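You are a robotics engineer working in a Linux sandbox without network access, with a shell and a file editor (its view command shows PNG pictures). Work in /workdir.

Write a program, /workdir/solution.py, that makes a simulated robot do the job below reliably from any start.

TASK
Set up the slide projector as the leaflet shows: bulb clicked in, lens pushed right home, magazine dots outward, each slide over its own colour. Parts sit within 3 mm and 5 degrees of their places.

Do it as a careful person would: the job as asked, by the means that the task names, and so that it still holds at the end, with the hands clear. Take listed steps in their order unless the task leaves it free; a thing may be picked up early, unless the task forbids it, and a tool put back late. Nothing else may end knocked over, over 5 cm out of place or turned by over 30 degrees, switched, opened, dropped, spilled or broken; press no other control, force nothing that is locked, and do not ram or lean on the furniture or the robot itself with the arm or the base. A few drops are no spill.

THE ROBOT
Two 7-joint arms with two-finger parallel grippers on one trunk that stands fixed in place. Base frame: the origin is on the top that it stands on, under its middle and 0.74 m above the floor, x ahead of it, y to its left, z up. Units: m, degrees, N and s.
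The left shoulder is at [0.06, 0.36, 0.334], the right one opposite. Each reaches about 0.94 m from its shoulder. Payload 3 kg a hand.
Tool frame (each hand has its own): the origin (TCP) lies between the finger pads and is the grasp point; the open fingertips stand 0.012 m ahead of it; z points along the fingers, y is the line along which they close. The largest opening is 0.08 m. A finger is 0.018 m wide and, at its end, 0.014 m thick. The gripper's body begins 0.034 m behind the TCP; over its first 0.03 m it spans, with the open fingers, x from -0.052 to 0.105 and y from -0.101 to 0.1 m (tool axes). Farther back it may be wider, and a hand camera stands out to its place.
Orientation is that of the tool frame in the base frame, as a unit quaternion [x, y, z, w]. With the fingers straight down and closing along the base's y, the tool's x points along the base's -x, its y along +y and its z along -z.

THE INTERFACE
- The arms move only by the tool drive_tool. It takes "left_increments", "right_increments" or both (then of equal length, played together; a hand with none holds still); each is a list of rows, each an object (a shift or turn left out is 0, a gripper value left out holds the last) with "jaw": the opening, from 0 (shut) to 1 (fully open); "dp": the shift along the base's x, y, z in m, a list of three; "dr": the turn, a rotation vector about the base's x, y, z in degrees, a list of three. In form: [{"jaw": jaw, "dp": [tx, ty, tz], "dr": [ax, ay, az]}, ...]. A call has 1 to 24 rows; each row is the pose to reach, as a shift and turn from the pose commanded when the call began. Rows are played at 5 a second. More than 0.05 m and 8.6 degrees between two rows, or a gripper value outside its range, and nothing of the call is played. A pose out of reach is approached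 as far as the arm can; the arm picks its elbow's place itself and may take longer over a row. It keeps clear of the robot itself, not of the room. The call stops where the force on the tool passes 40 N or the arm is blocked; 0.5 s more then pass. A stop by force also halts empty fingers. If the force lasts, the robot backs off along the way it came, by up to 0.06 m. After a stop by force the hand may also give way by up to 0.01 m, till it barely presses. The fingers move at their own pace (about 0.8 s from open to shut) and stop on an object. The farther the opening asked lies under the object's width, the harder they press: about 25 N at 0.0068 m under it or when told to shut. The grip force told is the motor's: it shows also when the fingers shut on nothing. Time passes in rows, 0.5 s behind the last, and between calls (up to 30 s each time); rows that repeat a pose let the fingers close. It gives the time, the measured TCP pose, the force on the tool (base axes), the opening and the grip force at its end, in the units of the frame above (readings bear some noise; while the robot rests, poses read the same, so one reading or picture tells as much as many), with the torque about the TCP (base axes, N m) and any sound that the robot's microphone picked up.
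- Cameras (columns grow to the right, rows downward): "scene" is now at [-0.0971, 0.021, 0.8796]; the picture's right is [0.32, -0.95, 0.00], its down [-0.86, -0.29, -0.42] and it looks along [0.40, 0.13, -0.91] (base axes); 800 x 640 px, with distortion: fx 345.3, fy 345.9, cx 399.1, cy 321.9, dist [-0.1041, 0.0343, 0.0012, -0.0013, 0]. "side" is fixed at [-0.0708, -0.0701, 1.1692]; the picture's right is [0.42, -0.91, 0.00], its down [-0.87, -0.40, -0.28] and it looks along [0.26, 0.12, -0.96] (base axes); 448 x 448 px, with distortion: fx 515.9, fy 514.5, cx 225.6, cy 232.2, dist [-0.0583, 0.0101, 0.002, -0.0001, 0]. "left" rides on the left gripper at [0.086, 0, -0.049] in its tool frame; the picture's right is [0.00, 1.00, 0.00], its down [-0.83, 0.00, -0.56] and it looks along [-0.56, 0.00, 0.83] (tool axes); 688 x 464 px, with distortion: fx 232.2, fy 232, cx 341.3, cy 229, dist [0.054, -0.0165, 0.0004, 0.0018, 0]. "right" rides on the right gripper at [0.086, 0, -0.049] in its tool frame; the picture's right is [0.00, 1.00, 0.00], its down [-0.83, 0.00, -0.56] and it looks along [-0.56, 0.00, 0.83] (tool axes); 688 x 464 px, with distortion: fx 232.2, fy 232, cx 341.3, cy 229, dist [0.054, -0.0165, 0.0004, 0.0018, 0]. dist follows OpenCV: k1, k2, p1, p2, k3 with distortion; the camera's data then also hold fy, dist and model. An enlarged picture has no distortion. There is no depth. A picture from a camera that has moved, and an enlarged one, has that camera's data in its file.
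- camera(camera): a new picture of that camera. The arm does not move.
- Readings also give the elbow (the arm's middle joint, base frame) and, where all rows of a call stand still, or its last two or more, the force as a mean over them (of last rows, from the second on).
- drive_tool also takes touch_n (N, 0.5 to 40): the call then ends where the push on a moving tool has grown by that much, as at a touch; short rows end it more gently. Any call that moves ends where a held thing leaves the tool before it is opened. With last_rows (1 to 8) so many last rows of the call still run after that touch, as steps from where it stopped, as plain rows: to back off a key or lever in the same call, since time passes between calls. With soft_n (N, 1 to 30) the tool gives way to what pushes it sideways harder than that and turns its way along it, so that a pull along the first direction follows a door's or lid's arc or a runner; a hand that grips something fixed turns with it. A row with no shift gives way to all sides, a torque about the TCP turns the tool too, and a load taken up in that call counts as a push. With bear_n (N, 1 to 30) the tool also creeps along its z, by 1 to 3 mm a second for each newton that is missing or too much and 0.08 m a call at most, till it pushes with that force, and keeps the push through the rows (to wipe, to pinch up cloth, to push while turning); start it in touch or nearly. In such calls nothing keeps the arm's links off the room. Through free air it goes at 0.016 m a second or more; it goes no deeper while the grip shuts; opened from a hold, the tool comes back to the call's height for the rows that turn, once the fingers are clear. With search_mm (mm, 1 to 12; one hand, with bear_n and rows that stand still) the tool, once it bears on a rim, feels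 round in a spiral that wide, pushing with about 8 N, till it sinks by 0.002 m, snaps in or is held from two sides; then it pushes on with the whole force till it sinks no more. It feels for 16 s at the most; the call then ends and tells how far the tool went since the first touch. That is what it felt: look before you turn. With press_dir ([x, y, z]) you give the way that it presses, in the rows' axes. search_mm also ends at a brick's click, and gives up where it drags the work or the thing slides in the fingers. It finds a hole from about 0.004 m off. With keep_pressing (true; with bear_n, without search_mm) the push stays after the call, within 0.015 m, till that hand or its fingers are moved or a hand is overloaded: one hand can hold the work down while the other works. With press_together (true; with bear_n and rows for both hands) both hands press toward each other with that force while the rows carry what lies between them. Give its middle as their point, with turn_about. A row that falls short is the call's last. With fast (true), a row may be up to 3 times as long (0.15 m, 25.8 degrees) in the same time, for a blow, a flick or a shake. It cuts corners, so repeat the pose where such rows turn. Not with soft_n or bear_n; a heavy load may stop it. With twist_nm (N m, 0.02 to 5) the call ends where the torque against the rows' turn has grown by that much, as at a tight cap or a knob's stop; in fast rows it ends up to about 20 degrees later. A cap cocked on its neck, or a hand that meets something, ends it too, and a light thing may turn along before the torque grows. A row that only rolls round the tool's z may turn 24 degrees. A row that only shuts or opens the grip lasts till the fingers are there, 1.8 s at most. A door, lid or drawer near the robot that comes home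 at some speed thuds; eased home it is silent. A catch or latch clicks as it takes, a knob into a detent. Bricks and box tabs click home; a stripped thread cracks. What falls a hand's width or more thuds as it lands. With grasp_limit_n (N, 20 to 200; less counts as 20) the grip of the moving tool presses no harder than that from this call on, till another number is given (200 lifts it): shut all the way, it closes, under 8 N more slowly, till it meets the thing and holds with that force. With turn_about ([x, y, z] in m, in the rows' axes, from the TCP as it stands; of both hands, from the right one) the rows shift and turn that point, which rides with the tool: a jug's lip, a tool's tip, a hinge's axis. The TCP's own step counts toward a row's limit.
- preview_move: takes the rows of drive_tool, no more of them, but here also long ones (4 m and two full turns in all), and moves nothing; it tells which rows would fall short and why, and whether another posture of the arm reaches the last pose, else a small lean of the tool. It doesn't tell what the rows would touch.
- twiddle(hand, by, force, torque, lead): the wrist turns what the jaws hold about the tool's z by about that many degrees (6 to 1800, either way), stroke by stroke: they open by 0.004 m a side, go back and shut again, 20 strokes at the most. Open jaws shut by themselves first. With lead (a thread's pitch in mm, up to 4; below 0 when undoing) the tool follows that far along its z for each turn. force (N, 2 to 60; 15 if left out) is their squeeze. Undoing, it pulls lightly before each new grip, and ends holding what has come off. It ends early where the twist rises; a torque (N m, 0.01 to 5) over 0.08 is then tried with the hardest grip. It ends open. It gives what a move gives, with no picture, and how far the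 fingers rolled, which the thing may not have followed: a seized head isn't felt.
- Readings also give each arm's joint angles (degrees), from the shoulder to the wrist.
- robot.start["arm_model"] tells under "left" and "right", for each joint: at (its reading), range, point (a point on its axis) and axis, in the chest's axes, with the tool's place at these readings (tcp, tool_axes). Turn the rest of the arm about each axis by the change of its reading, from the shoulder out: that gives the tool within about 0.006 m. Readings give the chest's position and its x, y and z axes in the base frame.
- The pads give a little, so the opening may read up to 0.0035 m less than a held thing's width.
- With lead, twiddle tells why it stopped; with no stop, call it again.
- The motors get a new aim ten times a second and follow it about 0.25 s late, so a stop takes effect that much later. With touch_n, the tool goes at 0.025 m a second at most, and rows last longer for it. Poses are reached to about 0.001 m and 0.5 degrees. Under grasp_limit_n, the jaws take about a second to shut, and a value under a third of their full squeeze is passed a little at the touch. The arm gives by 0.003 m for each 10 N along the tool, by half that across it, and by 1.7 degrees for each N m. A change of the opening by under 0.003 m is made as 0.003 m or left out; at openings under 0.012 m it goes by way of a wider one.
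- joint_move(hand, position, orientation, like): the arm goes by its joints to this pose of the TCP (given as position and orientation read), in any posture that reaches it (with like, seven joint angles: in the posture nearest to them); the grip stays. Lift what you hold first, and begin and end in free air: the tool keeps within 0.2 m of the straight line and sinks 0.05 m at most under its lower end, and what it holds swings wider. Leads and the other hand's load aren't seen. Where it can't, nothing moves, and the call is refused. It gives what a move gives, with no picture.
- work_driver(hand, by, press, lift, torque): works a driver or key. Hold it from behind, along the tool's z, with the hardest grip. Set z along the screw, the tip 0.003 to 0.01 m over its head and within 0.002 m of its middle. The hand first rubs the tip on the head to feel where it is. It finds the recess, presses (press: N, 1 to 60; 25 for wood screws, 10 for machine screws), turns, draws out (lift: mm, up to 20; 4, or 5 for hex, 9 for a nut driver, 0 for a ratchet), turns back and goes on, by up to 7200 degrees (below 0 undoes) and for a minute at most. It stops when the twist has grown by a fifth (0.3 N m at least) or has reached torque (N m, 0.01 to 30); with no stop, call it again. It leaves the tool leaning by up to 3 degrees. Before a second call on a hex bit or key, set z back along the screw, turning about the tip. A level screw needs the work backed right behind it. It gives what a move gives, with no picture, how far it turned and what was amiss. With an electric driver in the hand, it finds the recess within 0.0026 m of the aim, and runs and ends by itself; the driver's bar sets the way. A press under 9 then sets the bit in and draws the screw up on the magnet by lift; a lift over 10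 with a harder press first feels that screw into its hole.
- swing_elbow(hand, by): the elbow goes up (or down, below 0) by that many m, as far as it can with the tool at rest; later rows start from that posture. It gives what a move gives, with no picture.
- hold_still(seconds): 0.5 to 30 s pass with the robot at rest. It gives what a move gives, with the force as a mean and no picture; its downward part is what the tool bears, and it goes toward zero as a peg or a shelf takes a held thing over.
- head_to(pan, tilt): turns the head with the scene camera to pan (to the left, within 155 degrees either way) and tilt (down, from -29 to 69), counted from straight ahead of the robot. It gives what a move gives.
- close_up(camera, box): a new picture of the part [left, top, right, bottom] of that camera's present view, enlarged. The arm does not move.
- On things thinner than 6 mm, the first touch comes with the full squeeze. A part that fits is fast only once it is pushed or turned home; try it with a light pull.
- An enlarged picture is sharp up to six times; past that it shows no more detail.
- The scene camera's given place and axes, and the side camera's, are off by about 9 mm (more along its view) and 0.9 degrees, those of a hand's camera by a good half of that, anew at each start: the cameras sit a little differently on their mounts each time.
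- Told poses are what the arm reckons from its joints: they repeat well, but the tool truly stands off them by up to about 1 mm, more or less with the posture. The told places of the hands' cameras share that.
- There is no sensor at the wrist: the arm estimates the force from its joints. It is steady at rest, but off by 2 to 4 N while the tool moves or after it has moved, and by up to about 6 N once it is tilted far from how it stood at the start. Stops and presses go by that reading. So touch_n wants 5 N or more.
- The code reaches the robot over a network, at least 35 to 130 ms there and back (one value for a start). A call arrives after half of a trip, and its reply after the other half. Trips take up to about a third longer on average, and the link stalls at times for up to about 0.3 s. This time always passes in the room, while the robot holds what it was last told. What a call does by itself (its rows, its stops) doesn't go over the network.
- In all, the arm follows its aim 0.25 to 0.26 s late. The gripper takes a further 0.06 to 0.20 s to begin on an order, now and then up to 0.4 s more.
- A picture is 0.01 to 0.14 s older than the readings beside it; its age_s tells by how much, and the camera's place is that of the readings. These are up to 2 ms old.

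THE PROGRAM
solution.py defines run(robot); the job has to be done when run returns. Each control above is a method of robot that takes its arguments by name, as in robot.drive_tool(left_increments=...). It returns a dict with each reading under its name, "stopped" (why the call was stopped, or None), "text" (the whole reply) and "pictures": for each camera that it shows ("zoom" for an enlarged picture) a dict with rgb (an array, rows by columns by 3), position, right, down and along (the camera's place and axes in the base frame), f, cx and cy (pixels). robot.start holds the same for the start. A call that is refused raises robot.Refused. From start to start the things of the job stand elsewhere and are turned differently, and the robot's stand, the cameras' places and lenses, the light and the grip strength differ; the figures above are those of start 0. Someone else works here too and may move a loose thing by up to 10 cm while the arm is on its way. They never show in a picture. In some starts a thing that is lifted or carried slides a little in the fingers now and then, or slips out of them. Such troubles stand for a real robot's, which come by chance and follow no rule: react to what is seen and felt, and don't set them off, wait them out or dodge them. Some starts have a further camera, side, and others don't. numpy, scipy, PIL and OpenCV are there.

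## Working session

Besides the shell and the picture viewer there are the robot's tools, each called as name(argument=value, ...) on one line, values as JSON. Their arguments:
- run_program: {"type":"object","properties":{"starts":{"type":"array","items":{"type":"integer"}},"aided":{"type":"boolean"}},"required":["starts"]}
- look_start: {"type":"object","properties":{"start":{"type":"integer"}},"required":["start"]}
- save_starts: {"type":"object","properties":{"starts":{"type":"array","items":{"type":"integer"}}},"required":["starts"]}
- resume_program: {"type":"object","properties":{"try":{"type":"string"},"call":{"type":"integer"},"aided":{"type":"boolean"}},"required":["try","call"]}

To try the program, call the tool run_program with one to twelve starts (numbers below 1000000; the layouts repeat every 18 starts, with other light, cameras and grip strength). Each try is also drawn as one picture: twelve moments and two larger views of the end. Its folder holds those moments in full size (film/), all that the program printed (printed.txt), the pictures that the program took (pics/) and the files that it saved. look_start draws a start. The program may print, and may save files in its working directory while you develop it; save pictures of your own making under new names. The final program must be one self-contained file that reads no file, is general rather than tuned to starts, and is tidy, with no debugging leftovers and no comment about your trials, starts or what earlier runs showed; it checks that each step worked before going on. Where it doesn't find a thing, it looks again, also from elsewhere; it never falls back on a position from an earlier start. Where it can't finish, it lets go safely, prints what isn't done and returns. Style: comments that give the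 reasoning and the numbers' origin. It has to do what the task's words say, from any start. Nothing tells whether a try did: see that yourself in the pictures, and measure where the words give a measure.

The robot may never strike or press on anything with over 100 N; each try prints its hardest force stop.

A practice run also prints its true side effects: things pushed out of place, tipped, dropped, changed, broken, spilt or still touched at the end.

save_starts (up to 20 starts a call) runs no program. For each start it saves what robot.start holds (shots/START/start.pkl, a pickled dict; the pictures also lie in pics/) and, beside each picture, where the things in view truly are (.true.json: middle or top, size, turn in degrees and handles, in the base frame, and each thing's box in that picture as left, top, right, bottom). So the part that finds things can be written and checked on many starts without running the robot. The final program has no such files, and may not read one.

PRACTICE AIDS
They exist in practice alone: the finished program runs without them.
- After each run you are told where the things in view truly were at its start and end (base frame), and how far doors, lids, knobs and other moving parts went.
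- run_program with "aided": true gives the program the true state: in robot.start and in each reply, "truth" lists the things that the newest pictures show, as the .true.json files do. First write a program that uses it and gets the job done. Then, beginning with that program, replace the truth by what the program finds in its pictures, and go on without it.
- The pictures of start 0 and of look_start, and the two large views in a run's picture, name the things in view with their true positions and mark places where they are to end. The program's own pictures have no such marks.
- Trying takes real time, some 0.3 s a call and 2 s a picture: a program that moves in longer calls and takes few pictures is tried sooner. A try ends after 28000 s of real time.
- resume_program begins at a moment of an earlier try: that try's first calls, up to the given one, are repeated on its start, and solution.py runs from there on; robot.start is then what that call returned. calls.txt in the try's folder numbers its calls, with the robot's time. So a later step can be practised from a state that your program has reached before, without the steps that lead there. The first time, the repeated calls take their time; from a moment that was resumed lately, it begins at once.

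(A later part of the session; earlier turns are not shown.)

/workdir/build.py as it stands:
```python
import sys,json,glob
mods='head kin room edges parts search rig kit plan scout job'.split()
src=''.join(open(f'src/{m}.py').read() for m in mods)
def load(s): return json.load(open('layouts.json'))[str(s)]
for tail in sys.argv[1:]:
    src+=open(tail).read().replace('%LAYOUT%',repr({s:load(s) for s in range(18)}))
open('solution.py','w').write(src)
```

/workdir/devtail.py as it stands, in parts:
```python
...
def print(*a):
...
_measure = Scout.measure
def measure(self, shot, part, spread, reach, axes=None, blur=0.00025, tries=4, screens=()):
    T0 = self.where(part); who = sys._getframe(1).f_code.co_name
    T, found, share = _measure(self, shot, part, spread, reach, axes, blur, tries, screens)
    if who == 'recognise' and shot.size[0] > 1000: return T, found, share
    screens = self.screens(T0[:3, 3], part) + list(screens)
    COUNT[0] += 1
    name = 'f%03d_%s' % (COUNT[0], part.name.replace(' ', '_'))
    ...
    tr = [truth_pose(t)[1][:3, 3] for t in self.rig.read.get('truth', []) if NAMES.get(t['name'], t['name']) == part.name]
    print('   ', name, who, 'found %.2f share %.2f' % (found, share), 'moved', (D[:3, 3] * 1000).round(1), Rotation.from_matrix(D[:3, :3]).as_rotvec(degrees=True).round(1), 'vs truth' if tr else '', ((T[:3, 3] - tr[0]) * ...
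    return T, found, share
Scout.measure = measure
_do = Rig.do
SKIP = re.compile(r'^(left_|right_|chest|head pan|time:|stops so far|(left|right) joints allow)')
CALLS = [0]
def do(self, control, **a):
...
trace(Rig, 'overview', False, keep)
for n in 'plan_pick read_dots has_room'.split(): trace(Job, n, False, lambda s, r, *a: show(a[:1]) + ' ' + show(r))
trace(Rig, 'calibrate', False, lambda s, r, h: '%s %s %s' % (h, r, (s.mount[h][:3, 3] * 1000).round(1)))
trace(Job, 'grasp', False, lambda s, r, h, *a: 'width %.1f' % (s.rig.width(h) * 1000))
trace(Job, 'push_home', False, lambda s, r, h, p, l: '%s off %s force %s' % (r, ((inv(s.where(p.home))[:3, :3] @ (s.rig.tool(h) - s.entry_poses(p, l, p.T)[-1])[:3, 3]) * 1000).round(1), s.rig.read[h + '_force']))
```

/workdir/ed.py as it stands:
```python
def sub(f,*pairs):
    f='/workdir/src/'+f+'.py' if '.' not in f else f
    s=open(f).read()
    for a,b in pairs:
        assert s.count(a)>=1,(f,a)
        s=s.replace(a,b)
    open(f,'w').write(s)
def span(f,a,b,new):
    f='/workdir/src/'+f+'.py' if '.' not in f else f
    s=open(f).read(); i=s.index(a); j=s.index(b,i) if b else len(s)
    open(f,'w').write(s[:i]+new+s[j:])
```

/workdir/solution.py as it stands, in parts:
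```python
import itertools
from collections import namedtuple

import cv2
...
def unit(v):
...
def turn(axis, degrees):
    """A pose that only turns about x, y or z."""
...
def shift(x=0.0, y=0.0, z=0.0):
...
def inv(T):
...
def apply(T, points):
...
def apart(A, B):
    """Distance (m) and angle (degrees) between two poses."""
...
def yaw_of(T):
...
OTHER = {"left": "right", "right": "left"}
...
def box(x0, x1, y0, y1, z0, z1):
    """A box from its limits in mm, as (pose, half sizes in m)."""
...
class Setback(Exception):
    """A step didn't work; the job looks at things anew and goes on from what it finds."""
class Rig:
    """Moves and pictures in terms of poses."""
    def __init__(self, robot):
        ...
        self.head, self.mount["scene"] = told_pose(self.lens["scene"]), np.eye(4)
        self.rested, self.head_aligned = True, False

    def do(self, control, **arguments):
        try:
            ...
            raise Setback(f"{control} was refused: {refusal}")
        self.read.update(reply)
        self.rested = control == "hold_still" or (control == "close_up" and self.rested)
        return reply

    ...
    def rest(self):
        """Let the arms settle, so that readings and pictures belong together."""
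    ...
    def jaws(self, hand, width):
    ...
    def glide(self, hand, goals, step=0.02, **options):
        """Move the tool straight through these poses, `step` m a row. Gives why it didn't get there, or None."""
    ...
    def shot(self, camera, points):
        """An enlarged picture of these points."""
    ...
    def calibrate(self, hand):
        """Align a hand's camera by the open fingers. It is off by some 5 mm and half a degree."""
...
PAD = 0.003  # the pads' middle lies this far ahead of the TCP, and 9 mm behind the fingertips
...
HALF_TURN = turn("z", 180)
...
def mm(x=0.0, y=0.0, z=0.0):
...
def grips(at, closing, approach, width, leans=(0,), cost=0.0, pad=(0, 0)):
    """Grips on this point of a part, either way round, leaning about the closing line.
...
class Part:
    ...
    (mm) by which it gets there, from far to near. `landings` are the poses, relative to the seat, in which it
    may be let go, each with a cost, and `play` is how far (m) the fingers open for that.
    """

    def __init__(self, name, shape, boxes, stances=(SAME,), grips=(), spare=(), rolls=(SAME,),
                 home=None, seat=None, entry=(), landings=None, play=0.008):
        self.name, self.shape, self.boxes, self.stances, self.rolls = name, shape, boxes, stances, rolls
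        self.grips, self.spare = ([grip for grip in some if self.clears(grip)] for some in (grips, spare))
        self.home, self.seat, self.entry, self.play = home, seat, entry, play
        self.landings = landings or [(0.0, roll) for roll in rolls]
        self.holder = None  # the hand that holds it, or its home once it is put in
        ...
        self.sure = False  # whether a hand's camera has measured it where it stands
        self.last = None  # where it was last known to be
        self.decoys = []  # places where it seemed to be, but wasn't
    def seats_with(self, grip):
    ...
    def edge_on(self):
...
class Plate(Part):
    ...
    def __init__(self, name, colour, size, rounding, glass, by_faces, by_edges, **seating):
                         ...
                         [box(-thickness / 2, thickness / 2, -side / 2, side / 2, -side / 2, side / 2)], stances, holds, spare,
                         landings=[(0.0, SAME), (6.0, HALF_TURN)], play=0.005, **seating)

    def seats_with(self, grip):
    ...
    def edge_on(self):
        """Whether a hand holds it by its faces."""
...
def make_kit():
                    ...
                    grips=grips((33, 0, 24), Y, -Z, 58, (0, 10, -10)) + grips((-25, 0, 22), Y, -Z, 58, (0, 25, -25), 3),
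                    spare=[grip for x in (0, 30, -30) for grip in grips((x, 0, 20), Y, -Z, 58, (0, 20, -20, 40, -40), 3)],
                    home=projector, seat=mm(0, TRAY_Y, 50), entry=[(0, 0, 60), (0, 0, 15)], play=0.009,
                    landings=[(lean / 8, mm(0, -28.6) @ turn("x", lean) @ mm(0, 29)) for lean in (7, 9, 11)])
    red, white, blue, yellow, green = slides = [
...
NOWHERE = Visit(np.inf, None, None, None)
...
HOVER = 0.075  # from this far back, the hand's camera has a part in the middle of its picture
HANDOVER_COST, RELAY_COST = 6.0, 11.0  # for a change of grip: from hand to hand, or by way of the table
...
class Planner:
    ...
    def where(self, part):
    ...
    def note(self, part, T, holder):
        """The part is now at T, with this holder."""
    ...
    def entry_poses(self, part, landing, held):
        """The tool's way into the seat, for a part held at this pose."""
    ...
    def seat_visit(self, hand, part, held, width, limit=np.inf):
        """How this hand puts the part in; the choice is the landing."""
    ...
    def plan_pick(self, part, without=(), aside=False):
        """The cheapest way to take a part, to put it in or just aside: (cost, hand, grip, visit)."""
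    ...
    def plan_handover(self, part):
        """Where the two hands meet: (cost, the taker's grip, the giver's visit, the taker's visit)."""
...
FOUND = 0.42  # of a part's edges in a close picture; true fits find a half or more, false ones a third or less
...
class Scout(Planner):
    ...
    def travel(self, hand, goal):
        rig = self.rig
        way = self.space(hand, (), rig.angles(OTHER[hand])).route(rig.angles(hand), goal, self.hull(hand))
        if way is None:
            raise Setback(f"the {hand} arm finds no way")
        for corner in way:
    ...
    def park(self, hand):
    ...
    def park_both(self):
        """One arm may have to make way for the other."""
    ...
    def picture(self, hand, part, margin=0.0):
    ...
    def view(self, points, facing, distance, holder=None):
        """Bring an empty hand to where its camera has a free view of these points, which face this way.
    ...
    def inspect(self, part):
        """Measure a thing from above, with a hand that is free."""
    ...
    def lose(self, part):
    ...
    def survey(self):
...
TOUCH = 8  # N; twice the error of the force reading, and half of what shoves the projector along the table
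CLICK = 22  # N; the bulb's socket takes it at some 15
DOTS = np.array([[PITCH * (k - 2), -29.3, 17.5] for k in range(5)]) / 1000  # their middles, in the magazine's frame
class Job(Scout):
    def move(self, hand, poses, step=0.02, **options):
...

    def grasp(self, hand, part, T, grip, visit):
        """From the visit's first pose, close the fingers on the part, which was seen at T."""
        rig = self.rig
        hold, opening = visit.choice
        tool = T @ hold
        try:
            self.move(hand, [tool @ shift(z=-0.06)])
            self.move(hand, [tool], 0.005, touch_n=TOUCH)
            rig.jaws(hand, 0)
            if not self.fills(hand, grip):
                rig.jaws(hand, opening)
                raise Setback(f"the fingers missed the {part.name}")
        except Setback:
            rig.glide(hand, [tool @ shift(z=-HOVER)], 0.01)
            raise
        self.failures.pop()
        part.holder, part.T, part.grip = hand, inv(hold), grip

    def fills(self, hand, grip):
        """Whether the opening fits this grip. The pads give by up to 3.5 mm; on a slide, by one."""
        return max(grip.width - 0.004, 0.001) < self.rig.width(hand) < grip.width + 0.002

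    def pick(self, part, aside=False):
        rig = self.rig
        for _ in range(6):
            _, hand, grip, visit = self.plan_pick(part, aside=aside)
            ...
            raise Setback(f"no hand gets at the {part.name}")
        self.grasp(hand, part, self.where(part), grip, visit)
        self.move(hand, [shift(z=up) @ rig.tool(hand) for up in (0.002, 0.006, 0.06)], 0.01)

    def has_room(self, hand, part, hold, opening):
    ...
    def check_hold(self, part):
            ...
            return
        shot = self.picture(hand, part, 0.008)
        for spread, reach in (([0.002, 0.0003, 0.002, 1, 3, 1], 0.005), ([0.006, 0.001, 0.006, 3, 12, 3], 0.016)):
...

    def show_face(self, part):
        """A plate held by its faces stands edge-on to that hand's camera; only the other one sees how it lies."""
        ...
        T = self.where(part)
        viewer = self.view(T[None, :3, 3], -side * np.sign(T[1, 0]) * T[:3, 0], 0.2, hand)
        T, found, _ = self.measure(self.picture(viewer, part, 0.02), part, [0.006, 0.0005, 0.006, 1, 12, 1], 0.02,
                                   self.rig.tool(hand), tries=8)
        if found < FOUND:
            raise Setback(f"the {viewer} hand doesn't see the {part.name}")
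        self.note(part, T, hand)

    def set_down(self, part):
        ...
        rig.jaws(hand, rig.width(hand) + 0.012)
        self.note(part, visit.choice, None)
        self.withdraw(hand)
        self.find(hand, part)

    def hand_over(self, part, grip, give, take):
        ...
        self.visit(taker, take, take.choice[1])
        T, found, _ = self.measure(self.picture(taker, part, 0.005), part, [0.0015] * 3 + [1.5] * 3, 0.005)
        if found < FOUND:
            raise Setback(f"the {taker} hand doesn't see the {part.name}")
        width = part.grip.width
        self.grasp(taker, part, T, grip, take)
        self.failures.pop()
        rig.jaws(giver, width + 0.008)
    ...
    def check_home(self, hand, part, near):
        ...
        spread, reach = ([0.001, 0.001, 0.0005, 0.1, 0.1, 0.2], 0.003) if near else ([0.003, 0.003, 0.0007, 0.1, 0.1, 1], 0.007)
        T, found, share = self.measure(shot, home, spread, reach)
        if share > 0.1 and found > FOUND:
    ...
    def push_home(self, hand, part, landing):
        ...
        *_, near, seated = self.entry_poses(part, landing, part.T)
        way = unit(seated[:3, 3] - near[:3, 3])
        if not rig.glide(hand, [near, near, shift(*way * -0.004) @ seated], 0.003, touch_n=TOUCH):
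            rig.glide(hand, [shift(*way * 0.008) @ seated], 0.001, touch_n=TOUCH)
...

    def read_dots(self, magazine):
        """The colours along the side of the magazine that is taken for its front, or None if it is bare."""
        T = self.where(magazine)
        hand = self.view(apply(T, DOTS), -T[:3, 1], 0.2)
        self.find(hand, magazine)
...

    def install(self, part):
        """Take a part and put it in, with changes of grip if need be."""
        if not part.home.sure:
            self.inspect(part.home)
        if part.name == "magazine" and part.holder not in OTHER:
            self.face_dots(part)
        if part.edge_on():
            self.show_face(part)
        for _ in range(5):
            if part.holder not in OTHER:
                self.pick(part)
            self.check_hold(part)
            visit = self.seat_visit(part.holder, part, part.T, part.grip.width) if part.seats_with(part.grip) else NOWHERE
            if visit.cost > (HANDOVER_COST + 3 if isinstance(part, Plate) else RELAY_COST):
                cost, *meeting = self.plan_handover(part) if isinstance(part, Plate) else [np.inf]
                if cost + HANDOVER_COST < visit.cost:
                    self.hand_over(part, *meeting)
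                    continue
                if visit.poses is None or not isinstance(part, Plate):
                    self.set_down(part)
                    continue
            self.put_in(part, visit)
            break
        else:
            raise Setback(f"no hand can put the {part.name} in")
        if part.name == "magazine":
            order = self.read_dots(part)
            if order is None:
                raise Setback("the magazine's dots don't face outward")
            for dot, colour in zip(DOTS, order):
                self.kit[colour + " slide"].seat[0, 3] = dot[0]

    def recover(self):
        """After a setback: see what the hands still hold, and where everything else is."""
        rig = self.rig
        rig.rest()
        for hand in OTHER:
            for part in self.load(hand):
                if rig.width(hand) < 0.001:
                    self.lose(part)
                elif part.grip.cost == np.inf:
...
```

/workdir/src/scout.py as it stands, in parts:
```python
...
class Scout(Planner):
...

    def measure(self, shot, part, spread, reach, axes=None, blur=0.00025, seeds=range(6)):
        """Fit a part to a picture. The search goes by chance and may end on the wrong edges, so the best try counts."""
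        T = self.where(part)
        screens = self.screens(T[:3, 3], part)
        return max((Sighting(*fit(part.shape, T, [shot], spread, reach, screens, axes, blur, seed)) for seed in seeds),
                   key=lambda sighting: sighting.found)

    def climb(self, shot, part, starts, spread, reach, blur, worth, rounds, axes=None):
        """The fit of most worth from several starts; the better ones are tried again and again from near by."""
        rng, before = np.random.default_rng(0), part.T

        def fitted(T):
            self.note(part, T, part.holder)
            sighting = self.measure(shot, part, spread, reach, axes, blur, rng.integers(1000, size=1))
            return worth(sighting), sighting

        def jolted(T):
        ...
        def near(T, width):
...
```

```bash
cd /workdir && python3 - <<'E'
from ed import *
span('job','    def grasp(self','    def fills(','''    def grasp(self, hand, part, T, grip, visit):
        """From the visit's first pose, close the fingers on the part, which was seen at T."""
        rig = self.rig
        hold, opening = visit.choice
        tool = T @ hold
        try:
            self.move(hand, [tool @ shift(z=-0.06)])
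            if isinstance(part, Plate) and abs(hold[0, 2]) > 0.9:
                # Beside a plate that lies flat, the fingertips feel for the ground and stay just clear of it.
                self.move(hand, [tool @ shift(z=-0.004)], 0.005, touch_n=TOUCH)
                rig.glide(hand, [tool @ shift(z=0.003)], 0.0007, touch_n=TOUCH)
                hold = hold @ shift(z=(inv(tool) @ rig.tool(hand))[2, 3] - 0.0005)
            self.move(hand, [T @ hold], 0.005, touch_n=TOUCH)
            rig.jaws(hand, 0)
            if not self.fills(hand, grip):
                rig.jaws(hand, opening)
                raise Setback(f"the fingers missed the {part.name}")
        except Setback:
            rig.glide(hand, [tool @ shift(z=-HOVER)], 0.01)
            part.sure = False
            raise
        self.failures.pop()
        part.holder, part.T, part.grip, part.fast = hand, inv(hold), grip, False

''')
sub('job',('''        rig = self.rig
        for _ in range(6):
            _, hand, grip''','''        rig = self.rig
        self.empty_hands()
        for _ in range(6):
            _, hand, grip'''),
('''        self.grasp(hand, part, self.where(part), grip, visit)
        self.move(hand, [shift(z=up) @ rig.tool(hand) for up in (0.002, 0.006, 0.06)], 0.01)
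''','''        # A part that is in its seat, or on the way in, comes out the way it went in.
        home, mouth = self.where(part.home), np.array(part.entry[-1]) / 1000
        offset = (inv(home) @ self.where(part) - part.seat)[:3, 3]
        inside = np.linalg.norm(np.cross(offset, unit(mouth))) < 0.008 and 0 < (mouth - offset) @ unit(mouth) < 0.08
        out = home[:3, :3] @ unit(mouth) * ((mouth - offset) @ unit(mouth)) if inside else 0.006 * Z
        self.grasp(hand, part, self.where(part), grip, visit)
        self.move(hand, [shift(*way) @ rig.tool(hand) for way in (0.002 * unit(out), out, out + 0.054 * Z)], 0.01)

    def empty_hands(self):
        for hand in OTHER:
            for part in self.load(hand):
                self.set_down(part)
'''))
span('job','        shot = self.picture(hand, part, 0.008)','    def show_face','''        tool, T = self.rig.tool(hand), self.where(part)
        sighting = self.measure(self.picture(hand, part, 0.008), part, [0.002, 0.0003, 0.002, 1, 3, 1], 0.005, tool)
        if sighting.found < part.least + 0.12:
            pads = tool @ shift(z=PAD)
            swings = [pads @ turn("y", angle) @ inv(pads) @ T for angle in (0, 12, -12, 25, -25, 40, -40, 55, -55, 75, -75)]
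            wider = self.climb(self.picture(hand, part, 0.025), part, swings, [0.005, 0.0005, 0.005, 2, 8, 2], 0.01, 0.00025,
                               lambda sighting: sighting.found * min(sighting.share, 0.6), 15, pads)[1]
            sighting = wider if wider.found > sighting.found + 0.05 else sighting
        if not shows(part, sighting):
            part.grip = part.grip._replace(cost=np.inf)
            raise Setback(f"the {part.name} has slipped")
        distance, angle = apart(sighting.T, T)
        if distance > 0.0012 or angle > 1.7:  # less than that is the fit's own scatter
            self.note(part, sighting.T, hand)

''')
sub('job',('''-side * np.sign(T[1, 0]) * T[:3, 0], 0.2, hand)
        T, found, _ = self.measure(self.picture(viewer, part, 0.02), part, [0.006, 0.0005, 0.006, 1, 12, 1], 0.02,
                                   self.rig.tool(hand), tries=8)
        if found < FOUND:
            raise Setback(f"the {viewer} hand doesn't see the {part.name}")
        self.note(part, T, hand)
''','''-side * np.sign(T[1, 0]) * T[:3, 0], 0.2, part)
        pads = self.rig.tool(hand) @ shift(z=PAD)
        swings = [pads @ turn("y", angle) @ inv(pads) @ T for angle in (0, 15, -15, 30, -30)]
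        sighting = self.climb(self.picture(viewer, part, 0.02), part, swings, [0.005, 0.0005, 0.005, 1, 8, 1], 0.012, 0.00025,
                              lambda sighting: sighting.found * min(sighting.share, 0.6), 10, pads)[1]
        if not shows(part, sighting):
            raise Setback(f"the {viewer} hand doesn't see the {part.name}")
        self.note(part, sighting.T, hand)
'''),
('''        self.note(part, visit.choice, None)
        self.withdraw(hand)
''','''        self.note(part, visit.choice, None)
        part.level = part.sure = False
        self.withdraw(hand)
'''),
('''        T, found, _ = self.measure(self.picture(taker, part, 0.005), part, [0.0015] * 3 + [1.5] * 3, 0.005)
        if found < FOUND:
            raise Setback(f"the {taker} hand doesn't see the {part.name}")
        width = part.grip.width
        self.grasp(taker, part, T, grip, take)
''','''        sighting = self.measure(self.picture(taker, part, 0.005), part, [0.0015] * 3 + [1.5] * 3, 0.005)
        if not shows(part, sighting):
            raise Setback(f"the {taker} hand doesn't see the {part.name}")
        width = part.grip.width
        self.grasp(taker, part, sighting.T, grip, take)
'''))
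span('job','        T, found, share = self.measure(shot, home, spread, reach)','    def read_dots','''        sighting = self.measure(shot, home, spread, reach, seeds=range(3))
        if sighting.share > 0.1 and sighting.found > home.least:
            self.note(home, sighting.T, home.holder)
        elif sighting.share > 0.1 and not near:
            home.sure = False
            raise Setback(f"the {home.name} isn't where it was")

    def push_home(self, hand, part, landing, feel):
        """From the mouth of its seat, ease the part in until it touches. Gives whether that was at the end."""
        rig = self.rig
        *_, near, seated = self.entry_poses(part, landing, part.T)
        way = unit(seated[:3, 3] - near[:3, 3])

        def short():
            return (seated[:3, 3] - rig.tool(hand)[:3, 3]) @ way

        def push(distance, step, force):
            return rig.glide(hand, [shift(*way * distance) @ rig.tool(hand)], step, touch_n=force)

        rig.sounds.clear()
        if not rig.glide(hand, [near, near, shift(*way * -0.004) @ seated], 0.003, touch_n=TOUCH):
            push(0.012, 0.001, TOUCH)
        if feel and short() > part.slack and rig.width(hand) > 0.001:
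            rig.do("drive_tool", **{hand + "_increments": [{"dp": [0, 0, 0]}] * 2}, bear_n=TOUCH, search_mm=4, press_dir=way.tolist())
            if short() < np.linalg.norm(seated[:3, 3] - near[:3, 3]) - 0.008:
                push(short() + 0.008, 0.001, TOUCH)
        for force in CLICK if part.name == "bulb" and short() < 0.006 else ():
            if "snap" not in rig.sounds:
                push(0.014, 0.001, force)
        if short() > part.slack:
            rig.glide(hand, [shift(*way * (seated[:3, 3] - near[:3, 3]) @ way * -1) @ shift(*way * short()) @ rig.tool(hand)], 0.005)
            return False
        return True

    def put_in(self, part, visit):
        rig, hand, landing = self.rig, part.holder, visit.choice
        self.park(OTHER[hand])
        self.visit(hand, visit)
        self.check_hold(part)
        self.check_home(hand, part, False)
        self.move(hand, self.entry_poses(part, landing, part.T)[:-1], 0.005, touch_n=TOUCH)
        for feel in (False, True):
            self.check_hold(part)
            self.check_home(hand, part, True)
            if self.push_home(hand, part, landing, feel):
                break
        else:
            rig.glide(hand, self.entry_poses(part, landing, part.T)[-2::-1], 0.01)
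            raise Setback(f"the {part.name} doesn't go in")
        self.failures.pop()
        rig.jaws(hand, part.grip.width + part.play)
        part.holder, part.T = part.home, part.seat @ turn("z", round(yaw_of(landing)))
        part.fast, part.level, part.sure = True, False, False
        self.withdraw(hand)
        self.check_home(hand, part, True)
        sighting = self.measure(self.picture(hand, part, 0.006), part, [0.002] * 3 + [2] * 3, 0.006)
        if not shows(part, sighting):
            raise Setback(f"the {part.name} doesn't show in its place")
        self.note(part, sighting.T, part.home)
        if not self.sits_home(part):
            raise Setback(f"the {part.name} isn't right home")

    def sits_home(self, part):
        """Whether a part, as just measured, is in its seat; then it counts as put in.

        The seat holds a part true, so the bounds only allow for the measuring. The bulb has to have clicked.
        """
        seen = inv(self.where(part.home)) @ self.where(part)
        seat = min((part.seat @ turn("z", round(yaw_of(landing))) for _, landing in part.landings), key=lambda T: apart(T, seen)[1])
        distance, angle = apart(seat, seen)
        part.sure = distance < 0.0035 and angle < 8 and (part.fast or part.name != "bulb")
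        if part.sure:
            part.holder, part.T, part.level = part.home, seat, True
        return part.sure

''')
sub('job',('''            rig.glide(hand, [shift(*way * (seated[:3, 3] - near[:3, 3]) @ way * -1) @ shift(*way * short()) @ rig.tool(hand)], 0.005)
''','''            rig.glide(hand, [shift(*way * (short() - depth)) @ rig.tool(hand)], 0.005)
'''),('''        way = unit(seated[:3, 3] - near[:3, 3])
''','''        way, depth = unit(seated[:3, 3] - near[:3, 3]), apart(seated, near)[0]
'''),('if short() < np.linalg.norm(seated[:3, 3] - near[:3, 3]) - 0.008:','if short() < depth - 0.008:'),
("CLICK = 22  # N; the bulb's socket takes it at some 15","CLICK = (22, 32)  # N; the bulb's socket takes it at some 15, and no push fit needs over 30"),
('self.view(apply(T, DOTS), -T[:3, 1], 0.2)','self.view(apply(T, DOTS), -T[:3, 1], 0.2, magazine)'))
span('job','    def install(self',None,'''    def install(self, part):
        """Take a part and put it in, with changes of grip if need be."""
        if not part.home.sure:
            self.inspect(part.home)
        if part.holder not in OTHER and not (part.sure or part.level and part.holder is None):
            self.inspect(part)
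            if self.sits_home(part):
                return
        if part.name == "magazine" and part.holder is None:
            self.face_dots(part)
        if part.edge_on():
            self.show_face(part)
        for _ in range(6):
            if part.holder not in OTHER:
                self.pick(part)
            self.check_hold(part)
            visit = self.seat_visit(part.holder, part, part.T, part.grip.width) if part.seats_with(part.grip) else NOWHERE
            if visit.cost > (HANDOVER_COST + 3 if isinstance(part, Plate) else RELAY_COST):
                cost, *meeting = self.plan_handover(part) if isinstance(part, Plate) else [np.inf]
                if cost + HANDOVER_COST < visit.cost:
                    self.hand_over(part, *meeting)
                    continue
                if visit.poses is None or not isinstance(part, Plate):
                    self.set_down(part)
                    continue
            return self.put_in(part, visit)
        raise Setback(f"no hand can put the {part.name} in")

    def allot_slots(self, magazine):
        """Read the dots of the magazine in its tray; each slide belongs over its own colour."""
        order = self.read_dots(magazine)
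        if order is None:
            magazine.T, magazine.sure = magazine.T @ HALF_TURN, False
            raise Setback("the magazine's dots don't face outward")
        for dot, colour in zip(DOTS, order):
            self.kit[colour + " slide"].seat[0, 3] = dot[0]

    def recover(self):
        """See what the hands still hold, and where everything else is."""
        rig = self.rig
        rig.rest()
        for hand in OTHER:
            for part in self.load(hand):
                if rig.width(hand) < 0.001:
                    self.lose(part)
        self.survey()
        if any(part.holder in OTHER and part.grip.cost == np.inf for part in self.steps):
            self.empty_hands()

    def todo(self):
        return [part for part in self.steps if not (part.holder is part.home and part.sure)]

    def next_part(self):
        """The leaflet leaves the slides' order free, so one that is easy to get at goes first."""
        todo = self.todo()
        if todo[0].home.name != "magazine":
            return todo[0]
        for part in todo:
            if part.holder is not None:
                return part
        costs = []
        for part in todo:
            costs.append(self.plan_pick(part)[0])
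            if costs[-1] < 10:
                break
        return todo[int(np.argmin(costs))]

    def prepare(self):
        """Get the arms out of the head's view, over whatever may stand there, and align the hands' cameras."""
        self.unseen = [box(420, 800, -500, 500, 0, 268), box(50, 650, -700, 700, 0, 120)]
        self.park_both()
        for hand in OTHER:
            if not self.rig.calibrate(hand):
                raise Setback(f"the {hand} camera doesn't make out the fingers")
        self.rig.do("head_to", pan=0, tilt=66)

    def work(self):
        """Go on from whatever state things are in, until a last look from the head finds nothing amiss."""
        if self.table is None:
            self.prepare()
        for _ in range(3):
            self.recover()
            if not self.todo():
                return
            while self.todo():
                part = self.next_part()
                self.install(part)
                if part.name == "magazine":
                    self.allot_slots(part)

    def run(self):
        """Give up only after a dozen setbacks with no step gained."""
        setbacks, least = 0, len(self.steps)
        while setbacks < 12:
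            try:
                self.work()
                break
            except Setback as setback:
                print(f"Setback: {setback}.")
                setbacks = setbacks + 1 if len(self.todo()) >= least else 1
                least = min(least, len(self.todo()))
        for leave in (self.empty_hands, self.park_both):
            try:
                leave()
            except Setback as setback:
                print(f"Setback: {setback}.")
        left = ", ".join(part.name for part in self.todo())
        print(f"Not done: {left}." if left else "The projector is set up.")


def run(robot):
    Job(Rig(robot)).run()
''')
sub('rig',('''        self.rested, self.head_aligned = True, False
''','''        self.rested, self.head_aligned = True, False
        self.sounds = []
'''),('''        self.read.update(reply)
''','''        self.read.update(reply)
        self.sounds += re.findall(r"\\w+", str(reply.get("heard", "")))
'''))
sub('head',('import itertools\n','import itertools\nimport re\n'))
sub('kit',('''landings=None, play=0.008):''','''landings=None, play=0.008, slack=0.003):'''),
('''        self.home, self.seat, self.entry, self.play = home, seat, entry, play
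''','''        self.home, self.seat, self.entry, self.play, self.slack = home, seat, entry, play, slack
'''),('''is how far (m) the fingers open for that.
''','''is how far (m) the fingers open for that. It may be let go if it
    stops short by no more than `slack` (m).
'''),('play=0.005, **seating)','play=0.005, slack=0.012, **seating)'),
('''        self.last = None  #''','''        self.fast = False  # whether it was pushed home
        self.last = None  #'''),
('''spare=[grip for x in (0, 30, -30) for grip in grips((x, 0, 20), Y, -Z, 58, (0, 20, -20, 40, -40), 3)],''',
'''spare=[grip for x in (0, 30, -30) for grip in grips((x, 0, 20), Y, -Z, 58, (0, 20, -20, 40, -40), 3)]
                    + [grip._replace(T=turn("x", lean) @ mm(0, 24 * np.sin(np.radians(lean))) @ grip.T) for lean in (8, -8)
                       for x in (33, -33) for grip in grips((x, 0, 24), Y, -Z, 58, (0,), 6)],'''))
# dev harness
sub('/workdir/devtail.py',('''def measure(self, shot, part, spread, reach, axes=None, blur=0.00025, tries=4, screens=()):
    T0 = self.where(part); who = sys._getframe(1).f_code.co_name
    T, found, share = _measure(self, shot, part, spread, reach, axes, blur, tries, screens)
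    if who == 'recognise' and shot.size[0] > 1000: return T, found, share
    screens = self.screens(T0[:3, 3], part) + list(screens)
''','''def measure(self, shot, part, spread, reach, axes=None, blur=0.00025, seeds=range(6)):
    who = sys._getframe(1).f_code.co_name
    r = _measure(self, shot, part, spread, reach, axes, blur, seeds)
    if who == 'confirm' and (r.share < 0.15 or shows(part, r, True)): return r
    if who != 'fitted': record(self, shot, part, self.where(part), r, spread, reach, axes, who)
    return r
_climb = Scout.climb
def climb(self, shot, part, starts, spread, reach, blur, worth, rounds, axes=None):
    r = _climb(self, shot, part, starts, spread, reach, blur, worth, rounds, axes)
    if r[0] > 0 and (shot.size[0] < 1000 or part.last is not None) and r[1].found > 0.3: record(self, shot, part, starts[0], r[1], spread, reach, axes, 'climb%d w%.3f' % (rounds, r[0]))
    return r
Scout.climb = climb
def record(self, shot, part, T0, r, spread, reach, axes, who):
    T, found, share = r
    screens = self.screens(T0[:3, 3], part)
'''),('''round(1) if tr else '')
    return T, found, share
''','''round(1) if tr else '')
'''),("lambda s, r, h, p, l:","lambda s, r, h, p, l, f:"),
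("'plan_pick read_dots has_room'","'plan_pick read_dots'"),
("SKIP = re.compile(r'^(","SKIP = re.compile(r'^(hardest press|"))
E
grep -n FOUND src/*.py; python3 build.py devtail.py && python3 -m pyflakes solution.py 2>&1 | head; python3 -c "import ast;ast.parse(open('/workdir/solution.py').read())"
```

```text
python3.13: No module named pyflakes
```

```bash
cd /workdir; ls; wc -l src/*.py devtail.py solution.py; cat build.py
```

```text
a.py
az.json
ba.py
build.py
cache
dev.py
devtail.py
dump.py
dv.py
ed.py
ex.py
feet_med.pkl
footdata.pkl
layouts.json
lg.sh
m.jpg
m_fing.py
m_parts.py
m_proj.pkl
m_proj.py
m_proj2.pkl
m_proj2.py
measure.py
mont.py
mounts.pkl
o1.txt
o2.txt
old_job.txt
pics
rect.py
runs
s1
s2
scene_true.pkl
shots
show.py
solution.py
src
src_v1
st5.py
start0
stats.py
summ.py
sv.py
t10.py
t11.py
t12.py
t13.py
t14.py
t15.py
t16.py
t17.py
t18.py
t19.py
t2.py
t20.py
t21.py
t22.py
t23.py
t24.py
t25.py
t26.py
t27.py
t28.py
t29.py
t3.py
t30.py
t31.py
t32.py
t33.py
t34.py
t35.py
t36.py
t37.py
t38.py
t4.py
t5.py
t6.py
t7.py
t8.py
t9.py
t_kin.py
t_plan.py
v
x1.py
x10.py
x2.py
x3.py
x4.py
x5.py
x6.py
x7.py
x8.py
x9.py
   283 src/edges.py
    11 src/head.py
   398 src/job.py
   153 src/kin.py
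   134 src/kit.py
   189 src/parts.py
   234 src/plan.py
   170 src/rig.py
   273 src/room.py
   324 src/scout.py
   121 src/search.py
    97 devtail.py
  2387 solution.py
  4774 total
import sys,json,glob
mods='head kin room edges parts search rig kit plan scout job'.split()
src=''.join(open(f'src/{m}.py').read() for m in mods)
def load(s): return json.load(open('layouts.json'))[str(s)]
for tail in sys.argv[1:]:
    src+=open(tail).read().replace('%LAYOUT%',repr({s:load(s) for s in range(18)}))
open('solution.py','w').write(src)
```

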